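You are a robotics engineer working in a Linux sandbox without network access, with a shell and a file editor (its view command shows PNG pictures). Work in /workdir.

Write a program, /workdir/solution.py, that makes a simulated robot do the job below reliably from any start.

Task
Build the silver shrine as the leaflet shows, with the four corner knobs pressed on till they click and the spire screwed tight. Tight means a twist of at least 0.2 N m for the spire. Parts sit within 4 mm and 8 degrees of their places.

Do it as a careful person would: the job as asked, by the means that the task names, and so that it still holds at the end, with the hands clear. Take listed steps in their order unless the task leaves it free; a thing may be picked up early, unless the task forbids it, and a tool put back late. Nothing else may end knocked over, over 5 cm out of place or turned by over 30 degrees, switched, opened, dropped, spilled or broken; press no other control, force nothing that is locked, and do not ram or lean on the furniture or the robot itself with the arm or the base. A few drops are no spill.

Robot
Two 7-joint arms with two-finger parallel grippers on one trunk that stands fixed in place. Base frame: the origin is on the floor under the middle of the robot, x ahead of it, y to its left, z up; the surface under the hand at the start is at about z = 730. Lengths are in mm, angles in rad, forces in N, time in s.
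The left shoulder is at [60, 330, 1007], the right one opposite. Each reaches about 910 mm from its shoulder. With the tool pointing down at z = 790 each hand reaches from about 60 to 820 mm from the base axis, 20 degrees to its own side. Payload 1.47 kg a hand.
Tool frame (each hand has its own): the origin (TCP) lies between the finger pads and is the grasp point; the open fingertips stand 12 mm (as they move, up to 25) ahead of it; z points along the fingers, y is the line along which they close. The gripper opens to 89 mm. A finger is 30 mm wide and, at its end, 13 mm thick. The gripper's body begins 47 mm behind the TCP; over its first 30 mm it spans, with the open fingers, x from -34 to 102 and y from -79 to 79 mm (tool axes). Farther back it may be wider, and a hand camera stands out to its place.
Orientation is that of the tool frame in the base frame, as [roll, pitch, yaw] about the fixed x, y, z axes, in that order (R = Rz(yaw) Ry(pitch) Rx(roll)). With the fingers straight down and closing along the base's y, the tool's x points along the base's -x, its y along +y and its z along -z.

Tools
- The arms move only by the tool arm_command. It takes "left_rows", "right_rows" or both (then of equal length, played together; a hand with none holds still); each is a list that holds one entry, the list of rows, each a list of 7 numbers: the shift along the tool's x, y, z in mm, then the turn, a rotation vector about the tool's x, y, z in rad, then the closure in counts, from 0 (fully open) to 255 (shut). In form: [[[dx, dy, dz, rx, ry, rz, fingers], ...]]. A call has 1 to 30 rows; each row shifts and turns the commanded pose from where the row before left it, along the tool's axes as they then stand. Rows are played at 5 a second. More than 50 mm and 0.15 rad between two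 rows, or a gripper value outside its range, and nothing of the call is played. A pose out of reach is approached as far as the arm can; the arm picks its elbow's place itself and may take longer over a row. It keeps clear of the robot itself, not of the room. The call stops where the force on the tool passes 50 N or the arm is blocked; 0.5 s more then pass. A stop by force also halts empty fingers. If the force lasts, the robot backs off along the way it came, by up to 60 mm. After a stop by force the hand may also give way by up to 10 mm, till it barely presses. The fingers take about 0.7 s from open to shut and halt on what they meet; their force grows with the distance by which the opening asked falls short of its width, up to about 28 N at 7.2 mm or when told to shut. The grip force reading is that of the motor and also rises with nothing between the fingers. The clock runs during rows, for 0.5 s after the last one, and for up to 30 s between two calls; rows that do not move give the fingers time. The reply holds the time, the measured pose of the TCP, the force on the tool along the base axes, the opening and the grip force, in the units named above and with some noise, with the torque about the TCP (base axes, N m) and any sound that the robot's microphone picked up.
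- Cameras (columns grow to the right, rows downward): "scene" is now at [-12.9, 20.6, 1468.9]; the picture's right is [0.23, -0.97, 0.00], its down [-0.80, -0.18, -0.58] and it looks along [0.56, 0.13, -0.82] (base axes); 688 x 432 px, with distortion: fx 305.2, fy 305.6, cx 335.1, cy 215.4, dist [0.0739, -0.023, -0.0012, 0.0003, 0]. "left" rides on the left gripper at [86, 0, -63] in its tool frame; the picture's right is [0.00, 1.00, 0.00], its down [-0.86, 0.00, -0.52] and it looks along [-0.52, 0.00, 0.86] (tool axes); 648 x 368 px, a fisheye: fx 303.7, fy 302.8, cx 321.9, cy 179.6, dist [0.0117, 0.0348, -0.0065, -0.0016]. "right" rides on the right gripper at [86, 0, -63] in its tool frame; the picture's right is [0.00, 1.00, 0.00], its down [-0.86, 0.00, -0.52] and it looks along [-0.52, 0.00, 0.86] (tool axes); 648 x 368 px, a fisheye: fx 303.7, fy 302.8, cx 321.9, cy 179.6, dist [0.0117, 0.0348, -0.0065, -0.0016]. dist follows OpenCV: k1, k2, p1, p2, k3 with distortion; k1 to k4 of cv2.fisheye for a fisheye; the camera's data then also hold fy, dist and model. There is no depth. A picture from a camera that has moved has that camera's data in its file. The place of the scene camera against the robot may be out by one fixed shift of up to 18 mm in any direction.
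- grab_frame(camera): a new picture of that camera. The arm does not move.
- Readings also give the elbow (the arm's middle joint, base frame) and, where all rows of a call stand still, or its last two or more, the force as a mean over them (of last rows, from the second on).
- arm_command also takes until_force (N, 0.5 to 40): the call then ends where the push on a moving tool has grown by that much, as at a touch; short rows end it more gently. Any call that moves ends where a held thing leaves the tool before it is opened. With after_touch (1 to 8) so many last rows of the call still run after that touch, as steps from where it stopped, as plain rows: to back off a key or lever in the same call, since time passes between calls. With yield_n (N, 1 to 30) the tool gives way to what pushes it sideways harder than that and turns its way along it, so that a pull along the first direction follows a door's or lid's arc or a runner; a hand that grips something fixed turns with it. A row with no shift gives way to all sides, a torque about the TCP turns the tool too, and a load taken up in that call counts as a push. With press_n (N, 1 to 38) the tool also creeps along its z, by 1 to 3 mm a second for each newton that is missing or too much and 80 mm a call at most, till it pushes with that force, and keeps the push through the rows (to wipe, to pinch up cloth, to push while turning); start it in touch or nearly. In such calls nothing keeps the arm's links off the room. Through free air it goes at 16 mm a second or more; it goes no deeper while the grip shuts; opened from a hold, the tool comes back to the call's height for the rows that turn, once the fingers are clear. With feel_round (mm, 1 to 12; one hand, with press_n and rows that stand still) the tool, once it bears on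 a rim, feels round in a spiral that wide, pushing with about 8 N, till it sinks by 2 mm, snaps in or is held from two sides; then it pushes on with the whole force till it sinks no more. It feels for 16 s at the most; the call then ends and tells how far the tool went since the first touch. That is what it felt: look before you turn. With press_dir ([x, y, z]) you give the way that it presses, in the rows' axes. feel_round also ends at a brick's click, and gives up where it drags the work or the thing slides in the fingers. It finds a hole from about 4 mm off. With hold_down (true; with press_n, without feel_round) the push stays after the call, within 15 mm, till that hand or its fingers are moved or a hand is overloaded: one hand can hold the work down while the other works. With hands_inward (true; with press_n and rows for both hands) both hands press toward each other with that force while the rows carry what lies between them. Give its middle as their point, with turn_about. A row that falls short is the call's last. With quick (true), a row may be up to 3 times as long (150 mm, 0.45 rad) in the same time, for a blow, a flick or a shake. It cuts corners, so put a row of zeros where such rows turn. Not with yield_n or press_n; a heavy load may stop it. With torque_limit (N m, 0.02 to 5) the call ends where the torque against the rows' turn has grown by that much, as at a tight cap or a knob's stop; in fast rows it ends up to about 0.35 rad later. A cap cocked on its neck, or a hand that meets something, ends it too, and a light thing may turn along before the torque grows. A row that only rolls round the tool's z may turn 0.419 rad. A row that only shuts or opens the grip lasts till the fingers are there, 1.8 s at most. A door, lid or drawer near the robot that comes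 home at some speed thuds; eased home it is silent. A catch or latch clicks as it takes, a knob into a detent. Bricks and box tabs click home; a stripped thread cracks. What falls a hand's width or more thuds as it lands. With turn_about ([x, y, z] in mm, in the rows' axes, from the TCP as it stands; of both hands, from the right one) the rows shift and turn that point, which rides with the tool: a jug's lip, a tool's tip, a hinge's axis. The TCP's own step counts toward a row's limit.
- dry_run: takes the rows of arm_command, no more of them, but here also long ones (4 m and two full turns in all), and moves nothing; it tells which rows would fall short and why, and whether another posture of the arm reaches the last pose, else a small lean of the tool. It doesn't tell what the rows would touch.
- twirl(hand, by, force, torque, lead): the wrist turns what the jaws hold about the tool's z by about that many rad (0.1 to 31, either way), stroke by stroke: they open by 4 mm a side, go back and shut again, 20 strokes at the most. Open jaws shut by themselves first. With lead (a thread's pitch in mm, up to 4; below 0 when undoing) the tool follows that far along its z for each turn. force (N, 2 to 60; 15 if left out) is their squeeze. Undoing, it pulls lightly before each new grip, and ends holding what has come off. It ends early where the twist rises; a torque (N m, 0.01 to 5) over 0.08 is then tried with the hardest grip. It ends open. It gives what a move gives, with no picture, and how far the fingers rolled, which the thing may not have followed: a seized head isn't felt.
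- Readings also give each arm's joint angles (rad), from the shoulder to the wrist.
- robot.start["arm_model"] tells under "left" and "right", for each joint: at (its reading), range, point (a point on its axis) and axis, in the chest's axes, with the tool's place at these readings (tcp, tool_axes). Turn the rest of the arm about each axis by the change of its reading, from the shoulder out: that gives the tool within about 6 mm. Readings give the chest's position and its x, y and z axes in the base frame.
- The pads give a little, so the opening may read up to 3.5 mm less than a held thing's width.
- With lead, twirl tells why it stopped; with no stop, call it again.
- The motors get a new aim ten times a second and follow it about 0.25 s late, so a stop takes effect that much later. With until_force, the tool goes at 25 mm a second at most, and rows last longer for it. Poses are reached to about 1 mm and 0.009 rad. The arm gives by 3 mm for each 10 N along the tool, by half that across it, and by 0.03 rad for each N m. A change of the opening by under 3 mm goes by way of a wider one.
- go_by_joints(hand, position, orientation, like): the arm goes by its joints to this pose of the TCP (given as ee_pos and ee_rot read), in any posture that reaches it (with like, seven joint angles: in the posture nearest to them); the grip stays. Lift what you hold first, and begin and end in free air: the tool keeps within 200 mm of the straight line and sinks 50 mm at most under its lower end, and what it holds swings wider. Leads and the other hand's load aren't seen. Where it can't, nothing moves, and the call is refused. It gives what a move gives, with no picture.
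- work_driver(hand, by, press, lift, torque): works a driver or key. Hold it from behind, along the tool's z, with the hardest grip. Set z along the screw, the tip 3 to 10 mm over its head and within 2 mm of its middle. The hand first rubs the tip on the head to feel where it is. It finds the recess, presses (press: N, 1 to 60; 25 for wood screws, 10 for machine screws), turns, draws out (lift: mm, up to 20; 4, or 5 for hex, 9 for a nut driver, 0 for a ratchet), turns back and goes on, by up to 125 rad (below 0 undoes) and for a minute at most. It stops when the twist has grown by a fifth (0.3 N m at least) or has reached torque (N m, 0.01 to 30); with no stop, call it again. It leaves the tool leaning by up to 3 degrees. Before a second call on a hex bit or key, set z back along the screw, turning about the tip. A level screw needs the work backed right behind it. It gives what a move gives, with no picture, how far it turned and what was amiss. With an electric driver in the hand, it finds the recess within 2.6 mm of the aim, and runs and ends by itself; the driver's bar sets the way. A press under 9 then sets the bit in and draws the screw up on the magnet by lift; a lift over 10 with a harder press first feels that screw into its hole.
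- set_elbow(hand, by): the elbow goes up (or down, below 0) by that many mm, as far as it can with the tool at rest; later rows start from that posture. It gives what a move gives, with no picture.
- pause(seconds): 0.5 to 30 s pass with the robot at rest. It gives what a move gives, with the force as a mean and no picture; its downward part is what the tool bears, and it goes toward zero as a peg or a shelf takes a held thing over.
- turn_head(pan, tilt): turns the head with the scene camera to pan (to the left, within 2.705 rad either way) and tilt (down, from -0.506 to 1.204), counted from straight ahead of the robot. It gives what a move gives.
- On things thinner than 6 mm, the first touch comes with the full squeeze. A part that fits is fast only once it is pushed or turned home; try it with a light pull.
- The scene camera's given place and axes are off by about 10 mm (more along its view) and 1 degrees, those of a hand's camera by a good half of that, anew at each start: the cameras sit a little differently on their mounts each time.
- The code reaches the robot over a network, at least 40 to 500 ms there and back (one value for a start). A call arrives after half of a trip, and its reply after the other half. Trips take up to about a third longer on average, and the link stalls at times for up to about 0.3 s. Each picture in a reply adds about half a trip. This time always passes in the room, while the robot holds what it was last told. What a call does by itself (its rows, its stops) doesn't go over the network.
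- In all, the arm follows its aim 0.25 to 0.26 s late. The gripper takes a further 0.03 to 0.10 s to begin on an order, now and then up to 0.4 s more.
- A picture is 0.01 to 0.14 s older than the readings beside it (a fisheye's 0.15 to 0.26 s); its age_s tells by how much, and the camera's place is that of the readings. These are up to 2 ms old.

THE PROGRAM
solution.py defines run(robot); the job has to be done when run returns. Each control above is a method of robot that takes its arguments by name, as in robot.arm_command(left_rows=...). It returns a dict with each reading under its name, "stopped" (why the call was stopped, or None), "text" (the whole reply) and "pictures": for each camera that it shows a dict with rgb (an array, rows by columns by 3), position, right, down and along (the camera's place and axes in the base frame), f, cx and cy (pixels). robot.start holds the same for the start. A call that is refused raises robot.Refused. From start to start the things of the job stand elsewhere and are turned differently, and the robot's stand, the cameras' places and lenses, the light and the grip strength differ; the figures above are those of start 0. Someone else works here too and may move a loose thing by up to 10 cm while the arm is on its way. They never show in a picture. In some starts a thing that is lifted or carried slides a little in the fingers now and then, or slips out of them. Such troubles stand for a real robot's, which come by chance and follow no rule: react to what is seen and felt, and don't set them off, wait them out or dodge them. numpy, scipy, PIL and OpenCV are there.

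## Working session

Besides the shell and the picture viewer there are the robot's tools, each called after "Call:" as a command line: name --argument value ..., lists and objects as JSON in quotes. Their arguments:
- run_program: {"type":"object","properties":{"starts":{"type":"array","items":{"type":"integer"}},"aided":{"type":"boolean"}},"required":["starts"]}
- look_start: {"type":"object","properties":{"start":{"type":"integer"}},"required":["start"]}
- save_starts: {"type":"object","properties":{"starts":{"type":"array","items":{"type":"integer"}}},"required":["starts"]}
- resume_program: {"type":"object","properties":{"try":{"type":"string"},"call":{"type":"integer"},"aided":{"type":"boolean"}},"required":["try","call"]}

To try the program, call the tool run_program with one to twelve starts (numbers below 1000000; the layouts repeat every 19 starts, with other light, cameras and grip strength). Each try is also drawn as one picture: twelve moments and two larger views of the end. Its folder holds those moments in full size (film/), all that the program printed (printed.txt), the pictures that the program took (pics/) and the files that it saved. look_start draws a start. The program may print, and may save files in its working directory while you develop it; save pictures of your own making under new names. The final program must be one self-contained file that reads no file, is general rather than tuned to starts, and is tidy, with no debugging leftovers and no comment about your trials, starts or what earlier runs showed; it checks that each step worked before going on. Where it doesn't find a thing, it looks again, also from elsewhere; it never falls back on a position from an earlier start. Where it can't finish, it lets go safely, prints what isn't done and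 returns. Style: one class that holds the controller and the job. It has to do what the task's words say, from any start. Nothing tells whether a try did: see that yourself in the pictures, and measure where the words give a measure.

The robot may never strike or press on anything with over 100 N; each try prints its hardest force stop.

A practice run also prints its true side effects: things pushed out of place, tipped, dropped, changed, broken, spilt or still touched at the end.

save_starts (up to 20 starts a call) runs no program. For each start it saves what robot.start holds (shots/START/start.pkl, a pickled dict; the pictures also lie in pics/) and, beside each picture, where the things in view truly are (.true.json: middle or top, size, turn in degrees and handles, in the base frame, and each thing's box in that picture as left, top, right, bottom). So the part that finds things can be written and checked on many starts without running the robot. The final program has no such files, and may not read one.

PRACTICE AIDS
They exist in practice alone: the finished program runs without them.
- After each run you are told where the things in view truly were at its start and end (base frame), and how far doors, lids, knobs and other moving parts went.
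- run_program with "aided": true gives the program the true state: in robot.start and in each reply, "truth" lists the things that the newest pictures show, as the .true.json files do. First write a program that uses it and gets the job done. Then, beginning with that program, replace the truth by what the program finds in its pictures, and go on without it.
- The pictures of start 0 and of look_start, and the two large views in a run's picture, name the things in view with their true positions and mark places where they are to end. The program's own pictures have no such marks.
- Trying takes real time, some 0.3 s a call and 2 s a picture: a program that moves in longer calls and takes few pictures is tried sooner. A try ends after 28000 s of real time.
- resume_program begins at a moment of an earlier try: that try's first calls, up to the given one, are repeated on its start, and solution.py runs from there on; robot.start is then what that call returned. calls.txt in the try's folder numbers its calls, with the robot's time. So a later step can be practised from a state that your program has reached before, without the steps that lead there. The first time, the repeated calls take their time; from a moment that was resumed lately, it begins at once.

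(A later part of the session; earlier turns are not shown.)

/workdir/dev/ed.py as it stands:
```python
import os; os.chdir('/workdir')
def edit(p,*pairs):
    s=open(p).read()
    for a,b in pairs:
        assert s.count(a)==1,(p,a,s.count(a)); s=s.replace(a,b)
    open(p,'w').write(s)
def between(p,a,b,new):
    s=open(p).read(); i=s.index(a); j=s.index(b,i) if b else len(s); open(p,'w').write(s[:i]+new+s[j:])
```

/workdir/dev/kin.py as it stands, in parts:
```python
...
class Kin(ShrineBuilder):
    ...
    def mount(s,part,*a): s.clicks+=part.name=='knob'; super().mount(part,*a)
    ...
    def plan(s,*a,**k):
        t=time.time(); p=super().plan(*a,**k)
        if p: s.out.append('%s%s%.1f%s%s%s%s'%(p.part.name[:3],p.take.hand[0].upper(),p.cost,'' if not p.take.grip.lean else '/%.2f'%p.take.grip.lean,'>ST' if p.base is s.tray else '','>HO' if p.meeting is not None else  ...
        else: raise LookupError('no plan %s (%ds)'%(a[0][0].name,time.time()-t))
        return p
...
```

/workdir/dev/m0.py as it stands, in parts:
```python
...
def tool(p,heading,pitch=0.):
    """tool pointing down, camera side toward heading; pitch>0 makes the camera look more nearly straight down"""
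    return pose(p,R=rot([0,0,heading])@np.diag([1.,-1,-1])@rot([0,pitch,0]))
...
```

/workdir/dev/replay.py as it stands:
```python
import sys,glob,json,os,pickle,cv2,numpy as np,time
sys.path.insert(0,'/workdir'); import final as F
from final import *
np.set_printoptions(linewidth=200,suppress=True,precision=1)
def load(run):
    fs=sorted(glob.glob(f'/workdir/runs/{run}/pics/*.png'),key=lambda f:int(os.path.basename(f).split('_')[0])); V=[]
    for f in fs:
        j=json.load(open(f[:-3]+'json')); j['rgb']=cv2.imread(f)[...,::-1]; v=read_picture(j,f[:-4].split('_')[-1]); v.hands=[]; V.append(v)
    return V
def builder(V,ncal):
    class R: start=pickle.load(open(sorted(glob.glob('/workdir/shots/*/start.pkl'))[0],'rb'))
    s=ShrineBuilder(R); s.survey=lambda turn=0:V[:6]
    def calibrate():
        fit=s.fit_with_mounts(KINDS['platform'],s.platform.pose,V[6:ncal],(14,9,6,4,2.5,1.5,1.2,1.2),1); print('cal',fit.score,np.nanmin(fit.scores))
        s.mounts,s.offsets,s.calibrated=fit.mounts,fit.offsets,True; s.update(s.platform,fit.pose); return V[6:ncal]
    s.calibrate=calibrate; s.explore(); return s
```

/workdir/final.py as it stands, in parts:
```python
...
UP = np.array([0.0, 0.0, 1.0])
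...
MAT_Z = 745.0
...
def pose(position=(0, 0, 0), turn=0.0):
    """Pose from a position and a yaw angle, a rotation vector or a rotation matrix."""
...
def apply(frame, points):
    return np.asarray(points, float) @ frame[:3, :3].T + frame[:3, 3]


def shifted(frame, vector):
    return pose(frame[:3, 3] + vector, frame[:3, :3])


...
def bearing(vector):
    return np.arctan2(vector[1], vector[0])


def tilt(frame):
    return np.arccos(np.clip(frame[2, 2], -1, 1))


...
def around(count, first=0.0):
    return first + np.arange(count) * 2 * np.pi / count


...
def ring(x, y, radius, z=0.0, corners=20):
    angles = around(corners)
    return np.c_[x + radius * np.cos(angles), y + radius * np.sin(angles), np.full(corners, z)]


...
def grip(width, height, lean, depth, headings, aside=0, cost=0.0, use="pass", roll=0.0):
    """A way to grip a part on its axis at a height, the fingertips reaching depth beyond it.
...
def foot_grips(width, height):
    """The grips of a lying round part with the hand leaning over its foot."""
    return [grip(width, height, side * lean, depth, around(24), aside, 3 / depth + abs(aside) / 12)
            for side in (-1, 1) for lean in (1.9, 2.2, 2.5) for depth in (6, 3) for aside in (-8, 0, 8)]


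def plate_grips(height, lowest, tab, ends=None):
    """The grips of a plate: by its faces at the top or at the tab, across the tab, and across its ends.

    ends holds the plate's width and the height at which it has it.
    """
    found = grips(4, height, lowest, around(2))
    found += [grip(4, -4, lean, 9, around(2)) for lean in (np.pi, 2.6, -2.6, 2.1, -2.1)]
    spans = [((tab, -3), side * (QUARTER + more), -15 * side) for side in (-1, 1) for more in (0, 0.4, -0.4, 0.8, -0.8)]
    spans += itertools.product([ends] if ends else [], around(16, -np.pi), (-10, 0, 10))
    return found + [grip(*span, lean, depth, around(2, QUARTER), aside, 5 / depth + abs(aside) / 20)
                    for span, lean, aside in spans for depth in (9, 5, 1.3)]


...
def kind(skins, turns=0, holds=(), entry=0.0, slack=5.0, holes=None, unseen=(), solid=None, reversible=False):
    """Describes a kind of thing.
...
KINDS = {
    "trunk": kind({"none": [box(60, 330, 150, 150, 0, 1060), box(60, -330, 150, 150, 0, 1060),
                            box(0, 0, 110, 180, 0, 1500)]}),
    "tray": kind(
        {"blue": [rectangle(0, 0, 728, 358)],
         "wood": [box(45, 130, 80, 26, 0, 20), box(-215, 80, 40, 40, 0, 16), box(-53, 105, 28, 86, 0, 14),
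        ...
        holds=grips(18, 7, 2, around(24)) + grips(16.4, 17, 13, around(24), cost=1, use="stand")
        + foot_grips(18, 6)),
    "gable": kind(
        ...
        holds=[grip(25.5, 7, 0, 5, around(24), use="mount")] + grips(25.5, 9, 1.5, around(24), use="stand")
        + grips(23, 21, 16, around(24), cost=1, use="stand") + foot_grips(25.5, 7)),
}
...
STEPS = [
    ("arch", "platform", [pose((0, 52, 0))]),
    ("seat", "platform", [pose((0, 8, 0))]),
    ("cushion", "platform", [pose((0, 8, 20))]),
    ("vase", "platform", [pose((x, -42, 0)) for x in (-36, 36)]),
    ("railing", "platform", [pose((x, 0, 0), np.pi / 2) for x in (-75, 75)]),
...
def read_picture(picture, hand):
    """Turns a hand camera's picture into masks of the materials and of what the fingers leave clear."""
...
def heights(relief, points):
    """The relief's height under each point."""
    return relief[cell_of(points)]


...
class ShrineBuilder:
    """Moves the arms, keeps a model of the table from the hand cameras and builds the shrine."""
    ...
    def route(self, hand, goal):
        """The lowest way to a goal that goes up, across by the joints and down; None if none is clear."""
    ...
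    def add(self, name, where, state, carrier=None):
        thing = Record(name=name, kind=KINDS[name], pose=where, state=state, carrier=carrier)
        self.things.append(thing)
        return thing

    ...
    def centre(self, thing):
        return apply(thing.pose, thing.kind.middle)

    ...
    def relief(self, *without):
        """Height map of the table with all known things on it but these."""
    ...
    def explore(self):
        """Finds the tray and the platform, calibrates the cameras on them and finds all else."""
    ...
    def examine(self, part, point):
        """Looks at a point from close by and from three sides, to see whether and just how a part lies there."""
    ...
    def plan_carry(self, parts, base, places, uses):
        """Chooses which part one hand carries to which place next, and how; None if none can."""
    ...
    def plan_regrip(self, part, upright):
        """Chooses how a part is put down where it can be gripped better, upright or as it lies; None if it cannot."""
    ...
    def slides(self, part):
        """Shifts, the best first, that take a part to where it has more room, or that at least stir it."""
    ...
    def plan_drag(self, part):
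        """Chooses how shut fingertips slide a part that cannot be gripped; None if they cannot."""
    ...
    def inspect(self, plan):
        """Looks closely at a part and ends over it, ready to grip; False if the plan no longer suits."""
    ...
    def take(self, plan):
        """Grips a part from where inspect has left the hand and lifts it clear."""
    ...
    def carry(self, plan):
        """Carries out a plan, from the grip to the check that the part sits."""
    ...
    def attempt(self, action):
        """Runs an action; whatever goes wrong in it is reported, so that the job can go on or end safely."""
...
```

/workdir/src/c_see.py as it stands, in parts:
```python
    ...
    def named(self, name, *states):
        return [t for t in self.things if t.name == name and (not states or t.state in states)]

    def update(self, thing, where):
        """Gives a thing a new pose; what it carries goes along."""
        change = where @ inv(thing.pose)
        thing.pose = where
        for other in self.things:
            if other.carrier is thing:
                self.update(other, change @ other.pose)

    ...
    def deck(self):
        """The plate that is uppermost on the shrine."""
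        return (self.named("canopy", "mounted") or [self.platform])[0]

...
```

```bash
cd /workdir; export OMP_NUM_THREADS=1 OPENBLAS_NUM_THREADS=1; ls runs/042_start215/pics | sort -n | head -70 | grep png | tr '\n' ' '; echo; ls runs/042_start215/pics | sort -n | grep png | tail -75 | tr '\n' ' '; cat dev/kin.py | head -80
```

```text
000_left.png 000_right.png 000_scene.png 008_left.png 011_left.png 015_left.png 023_right.png 026_right.png 030_right.png 035_right.png 039_right.png 042_right.png 046_right.png 049_right.png 053_right.png 058_right.png 062_right.png 065_right.png 069_right.png 077_left.png 081_left.png 084_left.png 088_left.png 091_left.png 095_left.png 098_left.png 103_left.png 106_left.png 110_left.png 113_left.png 121_right.png 125_right.png 139_right.png 152_right.png 160_left.png 
1346_left.png 1351_left.png 1355_left.png 1375_right.png 1383_left.png 1391_left.png 1397_left.png 1403_right.png 1406_right.png 1411_right.png 1416_right.png 1421_right.png 1424_right.png 1428_right.png 1433_right.png 1438_right.png 1444_left.png 1449_left.png 1453_left.png 1474_right.png 1482_left.png 1489_left.png 1495_left.png 1499_left.png 1504_left.png 1508_left.png 1529_right.png 1537_left.png 1544_left.png 1550_left.png 1555_left.png 1559_left.png 1563_left.png 1567_left.png 1570_left.png 1573_left.png 1577_left.png 1582_left.png 1587_left.png 1592_left.png 1597_left.png 1601_left.png 1640_right.png 1648_left.png 1655_left.png 1661_left.png 1668_right.png 1673_right.png 1678_right.png 1684_left.png 1689_left.png 1693_left.png 1699_right.png 1703_right.png 1708_right.png 1714_left.png 1719_left.png 1723_left.png 1744_right.png 1752_left.png 1759_left.png 1765_left.png 1769_left.png 1772_left.png 1775_left.png 1779_left.png 1784_left.png 1788_left.png 1808_right.png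 1816_left.png 1824_left.png 1830_left.png 1834_left.png 1839_left.png 1843_left.png """kinematic dry run of the whole job on a saved layout"""
from off import *
from model15 import MODEL
class Rb:
    Refused=ValueError
    start={'arm_model':MODEL,'chest position':[0,0,1007.1],'chest axes':np.eye(3).tolist()}
class Kin(ShrineBuilder):
    def __init__(s,world):
        super().__init__(Rb); s.calibrated=True; s.out=[]; s.calls=0; s.w={h:0 for h in SIDE}
        s.add('trunk',np.eye(4),'fixed')
        for n,T,st in world: s.add(n,T,st)
        s.tray=s.named('tray')[0]; s.platform=s.named('platform')[0]
        for h in SIDE: s.set(h,s.rest_pose(h)); s.state[h+'_width']=OPEN
    def set(s,h,T,q=None):
        s.state[h+'_ee_pos']=T[:3,3]; s.state[h+'_ee_rot']=Rotation.from_matrix(T[:3,:3]).as_euler('xyz')
        q=s.posture(h,T) if q is None else q
        if q is None: s.out.append('NOIK %s %s'%(h,np.round(T[:3,3])))
        else: s.state[h+'_joint angles']=q
    def command(s,tool,**k):
        s.calls+=1; s.state['t']=s.calls
        if tool=='twirl': return 'torque asked for'
        if tool=='go_by_joints': s.set(k['hand'],pose(k['position'],Rotation.from_euler('xyz',k['orientation']).as_matrix()),np.array(k['like']))
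        if tool=='arm_command':
            for h in SIDE:
                if h+'_rows' in k:
                    T=s.tcp(h)
                    for r in k[h+'_rows'][0]: T=T@twist(np.array(r[:6]))
                    s.set(h,T); s.state[h+'_width']=s.opening[h] or s.w[h]
            if k.get('until_force')==4: return 'touch'
    def photograph(s,hand,*a): return Record()
    def fit_hold(s,*a): return True
    def mount(s,part,*a): s.clicks+=part.name=='knob'; super().mount(part,*a)
    def track_shrine(s,views): return 0
    def refine(s,shape,guess,*a,**k): return Record(pose=guess,score=1,scores=[1])
    def settle(s,shape,guess,*a,**k): return Record(pose=guess,score=1,scores=[1])
    def examine(s,p,a): p.state='loose'
    def sink(s,hand,goal,*a): s.line(hand,goal); return True
    def close_on(s,part,move,tool): s.w[move.hand]=move.grip.width; return super().close_on(part,move,tool)
    def plan(s,*a,**k):
        t=time.time(); p=super().plan(*a,**k)
        if p: s.out.append('%s%s%.1f%s%s%s%s'%(p.part.name[:3],p.take.hand[0].upper(),p.cost,'' if not p.take.grip.lean else '/%.2f'%p.take.grip.lean,'>ST' if p.base is s.tray else '','>HO' if p.meeting is not None else '','(%ds)'%(time.time()-t) if time.time()-t>5 else ''))
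        else: raise LookupError('no plan %s (%ds)'%(a[0][0].name,time.time()-t))
        return p
    def seek(s,*a): raise LookupError('lost')
    def brace(s,p):
        s.w[OTHER[p.hand]]=25.6; r=super().brace(p); s.out.append('brace %s o%d %.1f z%s x%s q%s'%(p.hand,p.opening,p.cost,np.round(p.tool[:3,2],1),np.round(p.tool[:3,0],1),np.round(s.joints(p.hand),1))); return r
    def attempt(s,action):
        try: action()
        except (RuntimeError,LookupError) as e:
            s.out.append('FAIL %s'%e); s.held={h:None for h in SIDE}; s.attempts[next(iter(s.duties()),'')]+=5
        return True
if __name__=='__main__':
  for n in map(int,sys.argv[1:]):
    t0=time.time(); b=Kin(pickle.load(open(f'/workdir/data/world{n}.pkl','rb')))
    b.explore=lambda:None; b.run(); print(n,'%.0fs'%(time.time()-t0),' '.join(b.out),flush=True)
```

```bash
cd /workdir; export OMP_NUM_THREADS=1 OPENBLAS_NUM_THREADS=1; cat > dev/r215.py <<'EOF'
import sys; sys.path.insert(0,'/workdir/dev')
from replay import *
import replay
run='042_start215'
fs=sorted([f for f in glob.glob(f'/workdir/runs/{run}/pics/*.png') if not os.path.basename(f).startswith('000')],key=lambda f:int(os.path.basename(f).split('_')[0]))
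def ld(f):
    j=json.load(open(f[:-3]+'json')); j['rgb']=cv2.imread(f)[...,::-1]; v=read_picture(j,f[:-4].split('_')[-1]); v.hands=[]; v.n=int(os.path.basename(f).split('_')[0]); return v
V=[ld(f) for f in fs[:27]]
print([v.n for v in V])
s=builder(V,27)
for t in s.things: print(t.name,t.state,None if t.pose is None else (np.round(t.pose[:3,3]),round(bearing(t.pose[:,0]),2)))
pickle.dump(([(t.name,t.pose,t.state) for t in s.things],s.mounts,s.offsets),open('/tmp/w215.pkl','wb'))
EOF
time python3 dev/r215.py; python3 - <<'EOF'
import glob,os,json,cv2,numpy as np
fs=sorted([f for f in glob.glob('/workdir/runs/042_start215/pics/*.png')],key=lambda f:int(os.path.basename(f).split('_')[0]))
for f in fs[-95:]:
    j=json.load(open(f[:-3]+'json')); p=np.array(j['position']); a=np.array(j['along']); q=p+a*(760-p[2])/a[2]
    print(os.path.basename(f),np.round(p),np.round(q[:2]),end=' | ')
EOF
```

```text
[8, 11, 15, 23, 26, 30, 35, 39, 42, 46, 49, 53, 58, 62, 65, 69, 77, 81, 84, 88, 91, 95, 98, 103, 106, 110, 113]
cal 0.2991856116389145 0.24818733743716168
trunk fixed (array([0., 0., 0.]), np.float64(0.0))
tray fixed (array([395., 120., 745.]), np.float64(-1.58))
arch racked (array([524.,  74., 765.]), np.float64(-1.58))
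seat racked (array([477., 334., 761.]), np.float64(-1.58))
vase racked (array([474., 172., 759.]), np.float64(-1.58))
vase racked (array([528., 172., 759.]), np.float64(-1.58))
railing racked (array([333., -64., 764.]), np.float64(-1.58))
railing racked (array([ 332., -174.,  764.]), np.float64(-1.58))
pillar racked (array([513., -36., 765.]), np.float64(-1.58))
pillar racked (array([513., -91., 765.]), np.float64(-1.58))
pillar racked (array([ 512., -146.,  765.]), np.float64(-1.58))
pillar racked (array([ 511., -201.,  765.]), np.float64(-1.58))
gable racked (array([413., -65., 765.]), np.float64(-1.58))
gable racked (array([ 412., -175.,  765.]), np.float64(-1.58))
leaflet fixed (array([627.,  10., 730.]), np.float64(-1.56))
platform loose (array([355., 121., 781.]), np.float64(-1.58))
canopy loose (array([303., 360., 745.]), np.float64(1.76))
cushion seen (array([471.,  76., 745.]), np.float64(3.08))
dome seen (array([550., 413., 745.]), np.float64(-2.86))
spire seen (array([213., 225., 745.]), np.float64(-1.7))
knob seen (array([ 310., -289.,  730.]), np.float64(-2.01))
knob seen (array([ 250., -309.,  730.]), np.float64(-0.25))
knob seen (array([446., -59., 745.]), np.float64(0.34))
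knob seen (array([382., -83., 746.]), np.float64(1.27))
1231_left.png [458. 535. 928.] [513. 449.] | 1236_left.png [165.  74. 947.] [180. 185.] | 1239_left.png [204.  74. 948.] [186. 185.] | 1244_left.png [189. 232. 900.] [185. 204.] | 1249_left.png [484. 104. 924.] [471.  92.] | 1254_left.png [580.  30. 868.] [475.  90.] | 1258_left.png [ 503.  249. 1020.] [474.  95.] | 1279_right.png [ 357.  120. 1157.] [358. 121.] | 1287_left.png [485. 101. 924.] [472.  90.] | 1294_left.png [580.  29. 868.] [476.  90.] | 1300_left.png [ 503.  250. 1020.] [474.  95.] | 1305_left.png [273. 261. 915.] [262. 248.] | 1309_left.png [ 438.  180. 1064.] [267. 247.] | 1313_left.png [267. 377. 961.] [261. 254.] | 1318_left.png [149.  75. 914.] [234. 227.] | 1322_left.png [ 428.  201. 1064.] [247. 235.] | 1326_left.png [260. 361. 962.] [241. 242.] | 1332_left.png [129.  96. 929.] [265. 227.] | 1337_left.png [ 314.  197. 1066.] [261. 224.] | 1341_left.png [282. 350. 974.] [261. 222.] | 1346_left.png [485. 104. 925.] [472.  92.] | 1351_left.png [581.  32. 869.] [475.  92.] | 1355_left.png [ 502.  250. 1021.] [473.  93.] | 1375_right.png [ 357.  119. 1157.] [359. 121.] | 1383_left.png [486. 104. 925.] [473.  91.] | 1391_left.png [581.  31. 868.] [476.  91.] | 1397_left.png [ 503.  250. 1020.] [473.  94.] | 1403_right.png [ 421. -143.  934.] [380. -46.] | 1406_right.png [408. -21. 960.] [379. -47.] | 1411_right.png [345. -26. 960.] [379. -47.] | 1416_right.png [ 432. -140.  941.] [392. -38.] | 1421_right.png [421. -14. 966.] [390. -41.] | 1424_right.png [357. -21. 967.] [393. -42.] | 1428_right.png [ 454. -128.  956.] [411. -19.] | 1433_right.png [445.  -3. 981.] [412. -31.] | 1438_right.png [383. -10. 981.] [420. -31.] | 1444_left.png [486. 102. 924.] [472.  90.] | 1449_left.png [581.  33. 869.] [474.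  94.] | 1453_left.png [ 503.  249. 1021.] [474.  94.] | 1474_right.png [ 357.  120. 1157.] [361. 121.] | 1482_left.png [485. 100. 924.] [471.  89.] | 1489_left.png [579.  34. 869.] [472.  96.] | 1495_left.png [ 504.  249. 1021.] [474.  94.] | 1499_left.png [486. 102. 924.] [473.  91.] | 1504_left.png [582.  30. 868.] [477.  91.] | 1508_left.png [ 503.  249. 1021.] [472.  94.] | 1529_right.png [ 357.  120. 1158.] [362. 124.] | 1537_left.png [487. 101. 925.] [474.  90.] | 1544_left.png [581.  30. 869.] [475.  91.] | 1550_left.png [ 504.  249. 1022.] [473.  95.] | 1555_left.png [147. 114. 969.] [221. 216.] | 1559_left.png [ 340.   68. 1071.] [224. 216.] | 1563_left.png [322. 372. 921.] [222. 220.] | 1567_left.png [479. 430. 970.] [461. 555.] | 1570_left.png [559. 584. 969.] [446. 527.] | 1573_left.png [386. 610. 970.] [478. 522.] | 1577_left.png [448. 178. 964.] [426. 173.] | 1582_left.png [598. 101. 920.] [432. 171.] | 1587_left.png [442. 355. 922.] [429. 174.] | 1592_left.png [485. 104. 924.] [472.  92.] | 1597_left.png [580.  32. 869.] [473.  93.] | 1601_left.png [ 504.  249. 1020.] [474.  94.] | 1640_right.png [ 359.  119. 1157.] [363. 123.] | 1648_left.png [486. 106. 925.] [473.  94.] | 1655_left.png [581.  31. 870.] [473.  93.] | 1661_left.png [ 504.  250. 1020.] [472.  94.] | 1668_right.png [ 244. -129.  878.] [193. -79.] | 1673_right.png [220.   8. 878.] [189. -57.] | 1678_right.png [ 99. -59. 879.] [170. -67.] | 1684_left.png [194. 400. 923.] [189. 382.] | 1689_left.png [307. 435. 869.] [196. 386.] | 1693_left.png [205. 371. 963.] [191. 386.] | 1699_right.png [ 470. -107.  947.] [428.  -3.] | 1703_right.png [570. 111. 936.] [421. -17.] | 1708_right.png [398.  10. 973.] [435. -12.] | 1714_left.png [486. 104. 924.] [473.  92.] | 1719_left.png [580.  31. 870.] [473.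  92.] | 1723_left.png [ 503.  249. 1021.] [473.  95.] | 1744_right.png [ 360.  118. 1158.] [362. 122.] | 1752_left.png [487. 104. 924.] [473.  92.] | 1759_left.png [580.  33. 871.] [473.  94.] | 1765_left.png [ 503.  249. 1021.] [473.  94.] | 1769_left.png [517. 428. 948.] [505. 541.] | 1772_left.png [603. 580. 948.] [499. 532.] | 1775_left.png [431. 613. 948.] [509. 530.] | 1779_left.png [486. 103. 925.] [472.  91.] | 1784_left.png [580.  32. 867.] [475.  92.] | 1788_left.png [ 503.  249. 1020.] [472.  94.] | 1808_right.png [ 361.  118. 1158.] [363. 122.] | 1816_left.png [486. 104. 924.] [473.  92.] | 1824_left.png [579.  30. 868.] [473.  91.] | 1830_left.png [ 502.  249. 1020.] [473.  93.] | 1834_left.png [485. 104. 924.] [472.  92.] | 1839_left.png [582.  30. 870.] [475.  90.] | 1843_left.png [ 504.  248. 1020.] [472.  93.] | 
real	1m17.791s
user	1m17.263s
sys	0m1.320s
```

```bash
cd /workdir; md5sum solution.py; python3 - <<'EOF'
from PIL import Image, ImageDraw
N=['1249_left','1254_left','1258_left','1279_right','1834_left','1839_left']
sheet=Image.new('RGB',(648*2,368*3))
for i,n in enumerate(N):
    im=Image.open(f'runs/042_start215/pics/{n}.png').convert('RGB'); ImageDraw.Draw(im).text((4,4),n,fill=(255,255,0)); sheet.paste(im,((i%2)*648,(i//2)*368))
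sheet.save('/tmp/sheet.png')
EOF
```

```text
7939fc145088ddd7cad133a2c65eb069  solution.py
```

View /tmp/sheet.png

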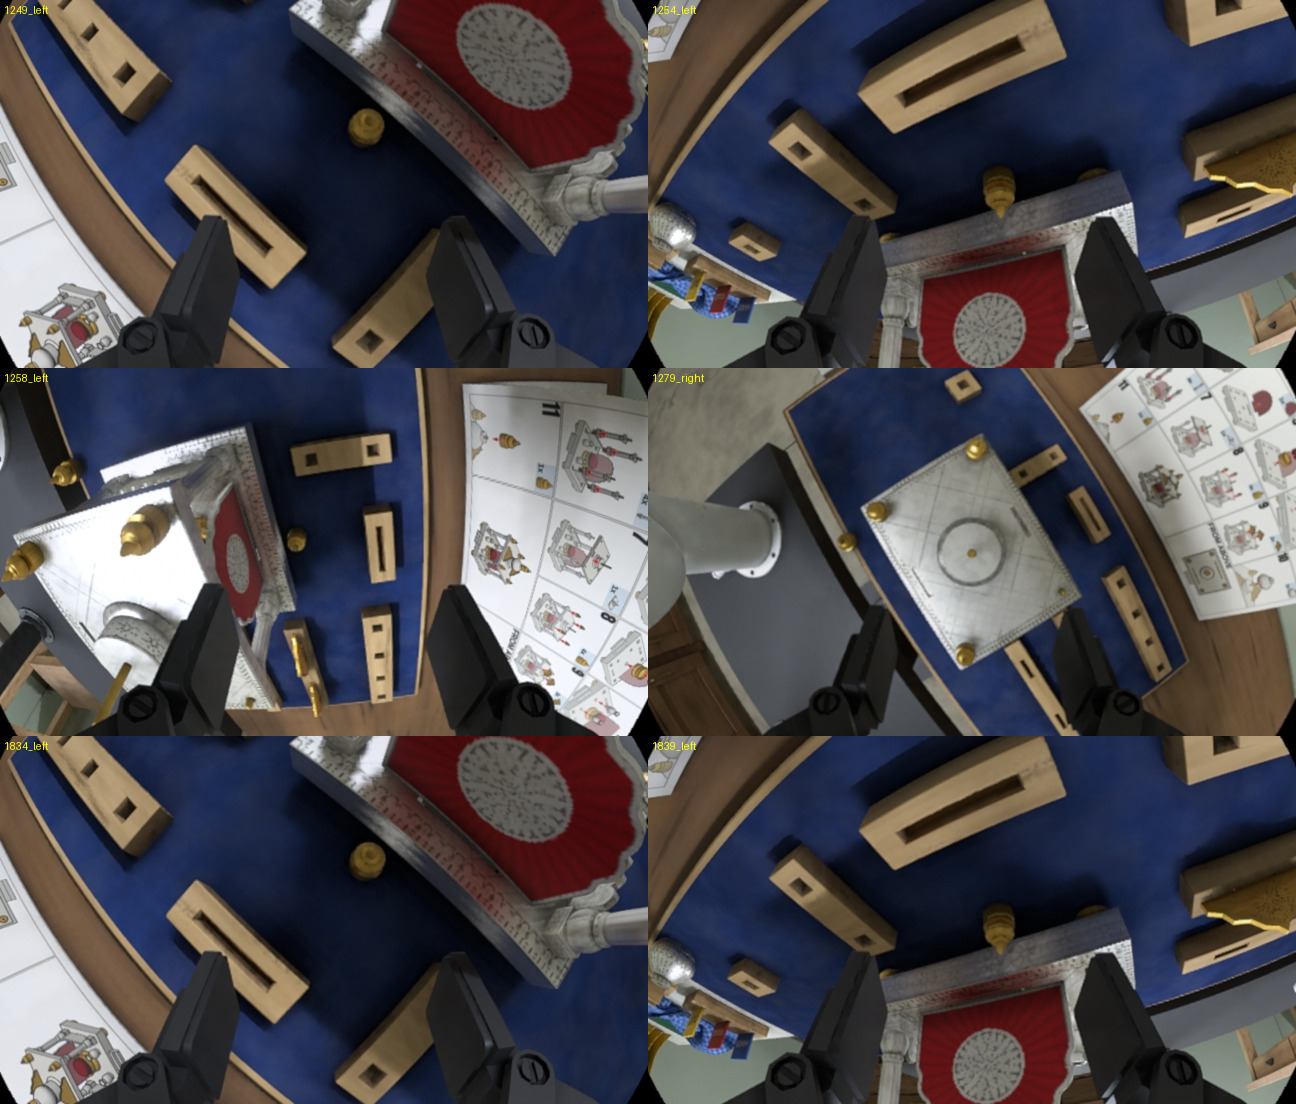

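```bash
cd /workdir; export OMP_NUM_THREADS=1 OPENBLAS_NUM_THREADS=1; cat > dev/k215.py <<'EOF'
import sys; sys.path.insert(0,'/workdir/dev')
from kin import *
world,mounts,offsets=pickle.load(open('/tmp/w215.pkl','rb'))
def make(kxy=(444,94)):
    b=Kin([(n,T,'loose' if st=='seen' else st) for n,T,st in world if n!='trunk'])
    b.update(b.platform,shifted(b.platform.pose,(0,0,0)))
    for name,base,places in STEPS[:8]:
        base=b.named(base)[0]
        if name=='knob':
            places=sorted(places,key=lambda p:-norm((base.pose@p)[:2,3]-(410,45)))[:3]
        for part,place in zip(b.named(name),places):
            part.pose=base.pose@place; b.state['t']=0; b.mount(part,base,place)
    k=b.named('knob','loose')[0]; k.pose=pose((*kxy,745))
    return b,k
if __name__=='__main__':
    b,k=make()
    can=b.deck(); free=[p for p in STEPS[7][2] if not any(getattr(t,'place',None) is p for t in b.things)]
    t=time.time(); p=ShrineBuilder.plan(b,[k],can,free); print('plan',p and (p.take.hand,p.cost,p.take.grip.lean),time.time()-t)
    for i in range(6):
        t=time.time(); d=b.plan_drag(k)
        if not d: print('no drag'); break
        way=b.route(d.hand,shifted(d.tool,50*UP))
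        print(d.hand,np.round(d.tool[:3,3]),'z',np.round(d.tool[:3,2],2),'x',np.round(d.tool[:3,0],2),'shift',np.round(d.shift),'route',way is not None,round(time.time()-t,1))
        b.snags.append((d.hand,d.tool))
    print([np.round(s[:2]) for s in b.slides(k)])
EOF
timeout 200 python3 dev/k215.py
```

```text
plan None 5.5957300662994385
right [457.  89. 802.] z [-0.68  0.39 -0.62] x [-0.54  0.31  0.78] shift [30.  0.  0.] route True 1.5
left [457.  89. 802.] z [-0.68  0.39 -0.62] x [-0.54  0.31  0.78] shift [30.  0.  0.] route False 2.1
right [457.  89. 802.] z [-0.68  0.39 -0.62] x [-0.54  0.31  0.78] shift [30.  0.  0.] route True 1.1
left [455. 102. 802.] z [-0.68 -0.39 -0.62] x [-0.54 -0.31  0.78] shift [30.  0.  0.] route True 1.1
left [455. 102. 802.] z [-0.68 -0.39 -0.62] x [-0.54 -0.31  0.78] shift [30.  0.  0.] route True 1.1
left [453. 100. 802.] z [-0.61  0.   -0.8 ] x [ 0.8   0.   -0.61] shift [30.  0.  0.] route True 1.4
[array([30.,  0.]), array([30., 17.]), array([29.,  8.]), array([29., -8.]), array([ 30., -18.]), array([ 28., -28.]), array([ 30., -52.]), array([ 23., -87.]), array([24.,  7.]), array([ 6., 24.]), array([-18.,  17.]), array([-24.,  -7.]), array([ -6., -24.]), array([ 18., -17.])]
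```

```bash
cd /workdir; export OMP_NUM_THREADS=1 OPENBLAS_NUM_THREADS=1; cat > dev/cover.py <<'EOF'
import sys; sys.path.insert(0,'/workdir/dev')
from k215 import *
name=sys.argv[1]
W,H={'knob':(17.2,17),'spire':(24.2,21)}[name]
extra=[grip(W,H,side*lean,5,around(24),-side*aside,3+aside/6,"stand") for side in (-1,1) for lean in (0.3,0.4,0.5,0.65) for aside in (0,6,10)]
b,k=make()
if name=='spire':
    k.state='lost'; k=b.named('spire')[0]
r=k.kind.size[0]/2
old=list(k.kind.grips); P=b.platform.pose
for x,y in [(27,75+r+5),(27,75+r+0.5),(27,75+r+10),(27,75+r+16),(-70,75+r+3),(-95-r-3,0),(-95-r-10,30),(95+r+3,-20),(60,-75-r-3),(-60,-75-r-9)]:
    k.pose=pose((*apply(P,(x,y,0))[:2],745)); out=[]
    for G in (old,old+extra):
        k.kind.grips=G; p=b.plan_regrip(k,True)
        out.append(p and '%s c%.1f lean%.2f w%.1f gc%.1f sp%d'%(p.take.hand[0],p.cost,p.take.grip.lean,p.take.grip.width,p.take.grip.cost,p.take.spare))
    print(name,(x,y),out,flush=True)
EOF
(timeout 100 python3 dev/cover.py knob > /tmp/c1.txt 2>&1 & timeout 100 python3 dev/cover.py spire > /tmp/c2.txt 2>&1; wait); cat /tmp/c1.txt /tmp/c2.txt; cat dev/build.sh; ls dev src
```

```text
knob (27, np.float64(89.0)) [None, 'l c8.3 lean-0.40 w17.2 gc4.7 sp18']
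knob (27, np.float64(84.5)) [None, 'l c9.1 lean-0.40 w17.2 gc4.7 sp18']
knob (27, np.float64(94.0)) ['l c15.6 lean0.90 w18.0 gc1.7 sp18', 'l c7.1 lean-0.40 w17.2 gc4.0 sp18']
knob (27, np.float64(100.0)) ['l c6.4 lean-0.40 w18.0 gc1.4 sp8', 'l c6.1 lean-0.40 w17.2 gc3.0 sp18']
knob (-70, np.float64(87.0)) [None, None]
knob (np.float64(-107.0), 0) ['l c19.7 lean1.15 w16.4 gc2.9 sp18', 'l c8.4 lean-0.40 w17.2 gc4.7 sp18']
knob (np.float64(-114.0), 30) ['l c15.1 lean0.90 w18.0 gc1.7 sp18', 'l c7.2 lean-0.40 w17.2 gc4.0 sp18']
knob (np.float64(107.0), -20) [None, 'l c9.1 lean-0.40 w17.2 gc4.7 sp18']
knob (60, np.float64(-87.0)) [None, None]
knob (-60, np.float64(-93.0)) [None, None]
spire (27, np.float64(92.8)) ['l c7.9 lean-0.40 w25.5 gc1.1 sp18', 'l c7.5 lean-0.30 w24.2 gc4.7 sp18']
spire (27, np.float64(88.3)) [None, 'l c8.3 lean-0.40 w24.2 gc4.7 sp18']
spire (27, np.float64(97.8)) ['l c4.7 lean-0.40 w25.5 gc1.1 sp18', 'l c4.7 lean-0.40 w25.5 gc1.1 sp18']
spire (27, np.float64(103.8)) ['l c4.2 lean-0.40 w25.5 gc1.1 sp18', 'l c4.2 lean-0.40 w25.5 gc1.1 sp18']
spire (-70, np.float64(90.8)) ['l c16.4 lean0.90 w23.0 gc2.7 sp18', 'l c16.4 lean0.90 w23.0 gc2.7 sp18']
spire (np.float64(-110.8), 0) ['l c15.6 lean0.90 w23.0 gc2.7 sp18', 'l c7.7 lean-0.40 w24.2 gc4.0 sp18']
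spire (np.float64(-117.8), 30) ['l c4.9 lean-0.40 w25.5 gc1.1 sp18', 'l c4.9 lean-0.40 w25.5 gc1.1 sp18']
spire (np.float64(110.8), -20) ['r c15.2 lean0.90 w23.0 gc2.7 sp18', 'l c7.6 lean-0.40 w24.2 gc4.0 sp18']
spire (60, np.float64(-90.8)) [None, None]
spire (-60, np.float64(-96.8)) [None, None]
#!/bin/sh
cd /workdir; cat src/[a-h]_*.py > final.py; cat final.py dev/tail.py $@ > solution.py; python3 -m py_compile solution.py && wc -l final.py
dev:
ba.py
base.py
bounds.py
build.sh
cal1.py
cal2.py
cal3.py
cal4.py
col.py
cover.py
e1.py
e2.py
e3.py
e4.py
e5.py
e6.py
e7.py
ed.py
eng.py
ex.py
ex2.py
fd.py
fe.py
first.py
fz.py
ho.py
k1.py
k215.py
kb.py
kc.py
kin.py
learn.py
lf.py
lg.py
m0.py
m1.py
map1.py
map2.py
meas1.py
model15.py
mont.py
off.py
pf.py
r1.py
r2.py
r215.py
r3.py
r4.py
r5.py
r6.py
r7.py
r8.py
r9.py
replay.py
res.py
res.sh
rv.py
sheet2.py
sn.py
st.py
t1.py
t2.py
t215.py
t215b.py
t3.py
t4.py
t5.py
t6.py
t7.py
tail.py
v1.py
v2.py
v3.py
v4.py
weak.py
weak2.py
x1.py

src:
a_head.py
b_move.py
c_see.py
d_find.py
e_plan.py
f_job.py
```

```bash
cd /workdir; export OMP_NUM_THREADS=1 OPENBLAS_NUM_THREADS=1; PYTHONPATH=dev python3 - <<'EOF'
from ed import *
edit('src/a_head.py',
('''def plate_grips(height, lowest, tab, ends=None):''','''def corner_grips(width, height):
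    """The grips of an upright round part by the fingers' upper corners, for where it stands against the shrine."""
    return [grip(width, height, side * lean, 5, around(24), -side * aside, 3 + aside / 6, "stand")
            for side in (-1, 1) for lean in (0.3, 0.4, 0.5) for aside in (6, 10)]


def plate_grips(height, lowest, tab, ends=None):'''),
('''        + foot_grips(18, 6)),''','''        + foot_grips(18, 6) + corner_grips(17.2, 17)),'''),
('''cost=1, use="stand") + foot_grips(25.5, 7)),''','''cost=1, use="stand") + foot_grips(25.5, 7) + corner_grips(24.2, 21)),'''))
EOF
cat src/[a-h]_*.py > final.py; diff final.py data/final_042.py
cat > dev/t_corner.py <<'EOF'


def run(robot):
    b = ShrineBuilder(robot)
    b.explore()
    for name, xy in (("knob", (27, 88)), ("spire", (27, 91))):
        part = min(b.named(name), key=lambda t: norm(t.pose[:3, 3] - b.platform.pose[:3, 3]) + 1000 * tilt(t.pose))
        def step():
            b.examine(part, b.centre(part))
            where = pose((*apply(b.platform.pose, (*xy, 0))[:2], MAT_Z))
            plan = b.plan_carry([part], b.tray, [inv(b.tray.pose) @ where], ("mount", "stand"))
            print(name, "to the platform", plan and (plan.take.hand, plan.take.grip.lean, plan.take.grip.width))
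            b.inspect(plan)
            b.carry(plan)
            ghost = b.add("canopy", b.platform.pose @ pose((0, 0, 105)), "fixed")
            b.examine(part, b.centre(part))
            print(" lies at", apply(inv(b.platform.pose), part.pose[:3, 3]).round(1), round(tilt(part.pose), 2), part.state)
            plan = b.plan_regrip(part, True)
            print(" regrip", plan and (plan.take.hand, plan.take.grip.lean, plan.take.grip.width, plan.take.grip.cost, (b.tray.pose @ plan.target)[:3, 3].round()))
            print(" suits", b.inspect(plan))
            b.carry(plan)
            print(" held width", part.width)
            b.examine(part, b.centre(part))
            print(" now at", part.pose[:3, 3].round(1), round(tilt(part.pose), 2), part.state)
        b.attempt(step)
        b.things = [t for t in b.things if not (t.name == "canopy" and t.state == "fixed")]
        b.attempt(b.free_hands)
    raise RuntimeError("development test only: this file does not build the shrine")
EOF
cat final.py dev/t_corner.py > solution.py; python3 -m py_compile solution.py
```

```text
227,232d226
< def corner_grips(width, height):
<     """The grips of an upright round part by the fingers' upper corners, for where it stands against the shrine."""
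<     return [grip(width, height, side * lean, 5, around(24), -side * aside, 3 + aside / 6, "stand")
<             for side in (-1, 1) for lean in (0.3, 0.4, 0.5) for aside in (6, 10)]
< 
< 
367c361
<         + foot_grips(18, 6) + corner_grips(17.2, 17)),
---
>         + foot_grips(18, 6)),
381c375
<         + grips(23, 21, 16, around(24), cost=1, use="stand") + foot_grips(25.5, 7) + corner_grips(24.2, 21)),
---
>         + grips(23, 21, 16, around(24), cost=1, use="stand") + foot_grips(25.5, 7)),
```

Call:
run_program --starts '[215]'

```text
start 215: the program crashed; ended at 223 s after 123 calls; force stops 0; side effects: none; picture: runs/043_start215/film.png
truly, at the start (base frame, mm): shrine platform middle [345.0, 122.0, 763.0], turned -91.0 degrees; pillar middle [514.0, -35.0, 820.0], turned -91.0 degrees; pillar middle [513.0, -90.0, 820.0], turned -91.0 degrees; pillar middle [513.0, -145.0, 820.0], turned -91.0 degrees; pillar middle [512.0, -200.0, 820.0], turned -91.0 degrees; railing middle [334.0, -63.0, 772.0], turned -91.0 degrees; railing middle [333.0, -173.0, 772.0], turned -91.0 degrees; red arch middle [525.0, 75.0, 802.0], turned -91.0 degrees; lotus seat middle [478.0, 335.0, 768.0], turned -91.0 degrees; velvet cushion middle [470.0, 76.0, 754.0], turned 180.0 degrees; little vase middle [474.0, 173.0, 769.0], turned -91.0 degrees; little vase middle [528.0, 172.0, 769.0], turned -91.0 degrees; canopy middle [303.0, 360.0, 788.0], turned -79.0 degrees; shrine dome middle [550.0, 413.0, 766.0], turned 79.0 degrees; gable middle [414.0, -64.0, 778.0], turned -91.0 degrees; gable middle [412.0, -174.0, 778.0], turned -91.0 degrees
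truly, at the end (base frame, mm): shrine platform middle [345.0, 122.0, 763.0], turned -91.0 degrees; pillar middle [514.0, -35.0, 820.0], turned -91.0 degrees; pillar middle [513.0, -90.0, 820.0], turned -91.0 degrees; pillar middle [513.0, -145.0, 820.0], turned -91.0 degrees; pillar middle [512.0, -200.0, 820.0], turned -91.0 degrees; railing middle [334.0, -63.0, 772.0], turned -91.0 degrees; railing middle [333.0, -173.0, 772.0], turned -91.0 degrees; red arch middle [525.0, 75.0, 802.0], turned -91.0 degrees; lotus seat middle [478.0, 335.0, 768.0], turned -91.0 degrees; velvet cushion middle [470.0, 76.0, 754.0], turned 180.0 degrees; little vase middle [474.0, 173.0, 769.0], turned -91.0 degrees; little vase middle [528.0, 172.0, 769.0], turned -91.0 degrees; canopy middle [303.0, 360.0, 788.0], turned -79.0 degrees; shrine dome middle [550.0, 413.0, 766.0], turned 79.0 degrees; gable middle [414.0, -64.0, 778.0], turned -91.0 degrees; gable middle [412.0, -174.0, 778.0], turned -91.0 degrees
knob to the platform None
Trouble: 'NoneType' object has no attribute 'take'
spire to the platform None
Trouble: 'NoneType' object has no attribute 'take'
Traceback (most recent call last):
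  File "solution.py", line 1992, in run
    raise RuntimeError("development test only: this file does not build the shrine")
RuntimeError: development test only: this file does not build the shrine
```

```bash
cd /workdir; cat > dev/t_corner.py <<'EOF'


def run(robot):
    b = ShrineBuilder(robot)
    b.explore()
    for name, gap in (("knob", 3.5), ("spire", 2.5), ("knob", 7)):
        part = min([t for t in b.named(name) if not hasattr(t, "used") and t.pose is not None], key=lambda t: norm(t.pose[:3, 3] - b.platform.pose[:3, 3]) + 1000 * tilt(t.pose))
        part.used = True
        def step():
            b.examine(part, b.centre(part))
            r = part.kind.size[0] / 2 + gap
            ghost = Record(name="canopy", kind=KINDS["canopy"], pose=b.platform.pose @ pose((0, 0, 105)), state="fixed", carrier=None)
            here, plan = part.pose, None
            for xy in [(x, 75 + r) for x in (0, -25, 25, -50, 50)] + [(s * (95 + r), y) for s in (-1, 1) for y in (0, 30, -30)] + [(x, -75 - r) for x in (-60, 60)]:
                where = pose((*apply(b.platform.pose, (*xy, 0))[:2], MAT_Z))
                if heights(b.relief(part), where[:3, 3] + ring(0, 0, r - gap + 1)).max() > MAT_Z + 1:
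                    continue
                b.things.append(ghost)
                part.pose = where
                back = b.plan_regrip(part, True)
                b.things.pop()
                part.pose = here
                if back and back.take.grip.cost > 3.9:
                    plan = b.plan_carry([part], b.tray, [inv(b.tray.pose) @ where], ("mount", "stand"))
                    if plan:
                        break
            print(name, "to the platform", xy, plan and (plan.take.hand, plan.take.grip.lean, plan.take.grip.width, plan.take.grip.cost))
            b.inspect(plan)
            b.carry(plan)
            b.things.append(ghost)
            b.examine(part, b.centre(part))
            print(" lies at", apply(inv(b.platform.pose), part.pose[:3, 3]).round(1), round(tilt(part.pose), 2), part.state)
            plan = b.plan_regrip(part, True)
            print(" regrip", plan and (plan.take.hand, plan.take.grip.lean, plan.take.grip.width, plan.take.grip.cost, (b.tray.pose @ plan.target)[:3, 3].round()))
            print(" suits", b.inspect(plan))
            b.carry(plan)
            print(" held width", part.width)
            b.examine(part, b.centre(part))
            print(" now at", part.pose[:3, 3].round(1), round(tilt(part.pose), 2), part.state)
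        b.attempt(step)
        b.things = [t for t in b.things if not (t.name == "canopy" and t.state == "fixed")]
        b.attempt(b.free_hands)
    raise RuntimeError("development test only: this file does not build the shrine")
EOF
cat final.py dev/t_corner.py > solution.py; python3 -m py_compile solution.py
```

```text
(no output)
```

Call:
run_program --starts '[215,228]'

```text
start 215: the program crashed; ended at 505 s after 285 calls; force stops 0; side effects: none; picture: runs/044_start215/film.png
truly, at the start (base frame, mm): shrine platform middle [345.0, 122.0, 763.0], turned -91.0 degrees; pillar middle [514.0, -35.0, 820.0], turned -91.0 degrees; pillar middle [513.0, -90.0, 820.0], turned -91.0 degrees; pillar middle [513.0, -145.0, 820.0], turned -91.0 degrees; pillar middle [512.0, -200.0, 820.0], turned -91.0 degrees; railing middle [334.0, -63.0, 772.0], turned -91.0 degrees; railing middle [333.0, -173.0, 772.0], turned -91.0 degrees; red arch middle [525.0, 75.0, 802.0], turned -91.0 degrees; lotus seat middle [478.0, 335.0, 768.0], turned -91.0 degrees; velvet cushion middle [470.0, 76.0, 754.0], turned 180.0 degrees; little vase middle [474.0, 173.0, 769.0], turned -91.0 degrees; little vase middle [528.0, 172.0, 769.0], turned -91.0 degrees; canopy middle [303.0, 360.0, 788.0], turned -79.0 degrees; shrine dome middle [550.0, 413.0, 766.0], turned 79.0 degrees; gable middle [414.0, -64.0, 778.0], turned -91.0 degrees; gable middle [412.0, -174.0, 778.0], turned -91.0 degrees
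truly, at the end (base frame, mm): shrine platform middle [344.0, 121.0, 763.0], turned -90.0 degrees; pillar middle [514.0, -35.0, 820.0], turned -91.0 degrees; pillar middle [513.0, -90.0, 820.0], turned -91.0 degrees; pillar middle [513.0, -145.0, 820.0], turned -91.0 degrees; pillar middle [512.0, -200.0, 820.0], turned -91.0 degrees; railing middle [334.0, -63.0, 772.0], turned -91.0 degrees; railing middle [333.0, -173.0, 772.0], turned -91.0 degrees; red arch middle [525.0, 75.0, 802.0], turned -91.0 degrees; lotus seat middle [478.0, 335.0, 768.0], turned -91.0 degrees; velvet cushion middle [470.0, 76.0, 754.0], turned 180.0 degrees; little vase middle [474.0, 173.0, 769.0], turned -91.0 degrees; little vase middle [528.0, 172.0, 769.0], turned -91.0 degrees; canopy middle [303.0, 360.0, 788.0], turned -79.0 degrees; shrine dome middle [550.0, 413.0, 766.0], turned 79.0 degrees; gable middle [414.0, -64.0, 778.0], turned -91.0 degrees; gable middle [412.0, -174.0, 778.0], turned -91.0 degrees
knob to the platform (np.float64(-107.5), 0) ('left', -0.2, 16.4, np.float64(2.162410749856488))
 lies at [-105.1   -1.   -32.3] 0.3 loose
 regrip ('left', -0.3, 17.2, 4.0, array([510., 248., 745.]))
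 suits False
 held width 16.3
 now at [510.9 247.7 745. ] 0.0 loose
spire to the platform (60, np.float64(-90.3)) None
Trouble: 'NoneType' object has no attribute 'take'
knob to the platform (np.float64(-111.0), 0) ('left', 0, 18, 0.9166666666666666)
 lies at [-107.4   -1.6  -36.7] 0.28 loose
 regrip None
Trouble: 'NoneType' object has no attribute 'take'
Traceback (most recent call last):
  File "solution.py", line 2007, in run
    raise RuntimeError("development test only: this file does not build the shrine")
RuntimeError: development test only: this file does not build the shrine

start 228: the program crashed; ended at 515 s after 295 calls; force stops 0; side effects: none; picture: runs/044_start228/film.png
truly, at the start (base frame, mm): shrine platform middle [427.0, 143.0, 763.0], turned 178.0 degrees; pillar middle [618.0, -9.0, 820.0], turned -89.0 degrees; pillar middle [619.0, -64.0, 820.0], turned -89.0 degrees; pillar middle [620.0, -119.0, 820.0], turned -89.0 degrees; pillar middle [620.0, -174.0, 820.0], turned -89.0 degrees; railing middle [438.0, -41.0, 772.0], turned -89.0 degrees; railing middle [440.0, -151.0, 772.0], turned -89.0 degrees; red arch middle [627.0, 101.0, 802.0], turned -89.0 degrees; lotus seat middle [573.0, 361.0, 768.0], turned -89.0 degrees; velvet cushion middle [645.0, 272.0, 754.0], turned -69.0 degrees; little vase middle [573.0, 198.0, 769.0], turned -89.0 degrees; little vase middle [627.0, 199.0, 769.0], turned -89.0 degrees; canopy middle [414.0, 387.0, 788.0], turned 128.0 degrees; shrine dome middle [639.0, 512.0, 766.0], turned -144.0 degrees; gable middle [518.0, -40.0, 778.0], turned -89.0 degrees; gable middle [520.0, -150.0, 778.0], turned -89.0 degrees
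truly, at the end (base frame, mm): shrine platform middle [427.0, 143.0, 763.0], turned 178.0 degrees; pillar middle [618.0, -9.0, 820.0], turned -89.0 degrees; pillar middle [619.0, -64.0, 820.0], turned -89.0 degrees; pillar middle [620.0, -119.0, 820.0], turned -89.0 degrees; pillar middle [620.0, -174.0, 820.0], turned -89.0 degrees; railing middle [438.0, -41.0, 772.0], turned -89.0 degrees; railing middle [440.0, -151.0, 772.0], turned -89.0 degrees; red arch middle [627.0, 101.0, 802.0], turned -89.0 degrees; lotus seat middle [573.0, 361.0, 768.0], turned -89.0 degrees; velvet cushion middle [645.0, 272.0, 754.0], turned -69.0 degrees; little vase middle [573.0, 198.0, 769.0], turned -89.0 degrees; little vase middle [627.0, 199.0, 769.0], turned -89.0 degrees; canopy middle [414.0, 387.0, 788.0], turned 128.0 degrees; gable middle [518.0, -40.0, 778.0], turned -89.0 degrees; gable middle [520.0, -150.0, 778.0], turned -89.0 degrees; corner knob middle [613.0, 27.0, 760.0], turned 176.0 degrees
knob to the platform (25, np.float64(87.5)) ('right', 0, 18, 0.9166666666666666)
 lies at [ 24.4  87.1 -35.7] 0.0 loose
 regrip ('left', -0.4, 17.2, 4.666666666666667, array([522., 272., 745.]))
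 suits False
Trouble: the knob could not be gripped
spire to the platform (-25, np.float64(90.3)) ('left', 0, 25.5, 0.9166666666666666)
 lies at [-26.   89.5 -35.7] 0.0 loose
 regrip ('left', -0.4, 24.2, 4.666666666666667, array([522., 272., 745.]))
 suits True
 held width 23.6
 now at [522.5 272.1 745. ] 0.0 loose
knob to the platform (60, np.float64(-91.0)) None
Trouble: 'NoneType' object has no attribute 'take'
Traceback (most recent call last):
  File "solution.py", line 2007, in run
    raise RuntimeError("development test only: this file does not build the shrine")
RuntimeError: development test only: this file does not build the shrine
```

```bash
cd /workdir; cp data/final_042.py solution.py; python3 - <<'EOF'
import glob,os,json,numpy as np
from PIL import Image, ImageDraw
fs=sorted([f for f in glob.glob('/workdir/runs/044_start228/pics/*.png')],key=lambda f:int(os.path.basename(f).split('_')[0]))
print([os.path.basename(f)[:-4] for f in fs])
N=fs[36:42]
sheet=Image.new('RGB',(648*2,368*3))
for i,n in enumerate(N):
    im=Image.open(n).convert('RGB'); ImageDraw.Draw(im).text((4,4),os.path.basename(n),fill=(255,255,0)); sheet.paste(im,((i%2)*648,(i//2)*368))
sheet.save('/tmp/sheet.png')
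EOF
```

```text
['000_scene', '000_left', '000_right', '007_left', '011_left', '014_left', '023_right', '026_right', '030_right', '035_right', '039_right', '042_right', '046_right', '049_right', '053_right', '058_right', '061_right', '065_right', '069_right', '077_left', '081_left', '084_left', '088_left', '091_left', '095_left', '098_left', '103_left', '106_left', '110_left', '113_left', '117_left', '122_left', '127_left', '135_right', '140_right', '146_right', '177_left', '180_left', '185_left', '188_left', '192_left', '197_left', '214_left', '217_left', '221_left', '224_left', '227_left', '232_left', '260_left', '265_left', '270_left', '274_left', '279_left', '283_left', '312_left', '316_left', '320_left', '324_left', '329_left', '334_left']
```

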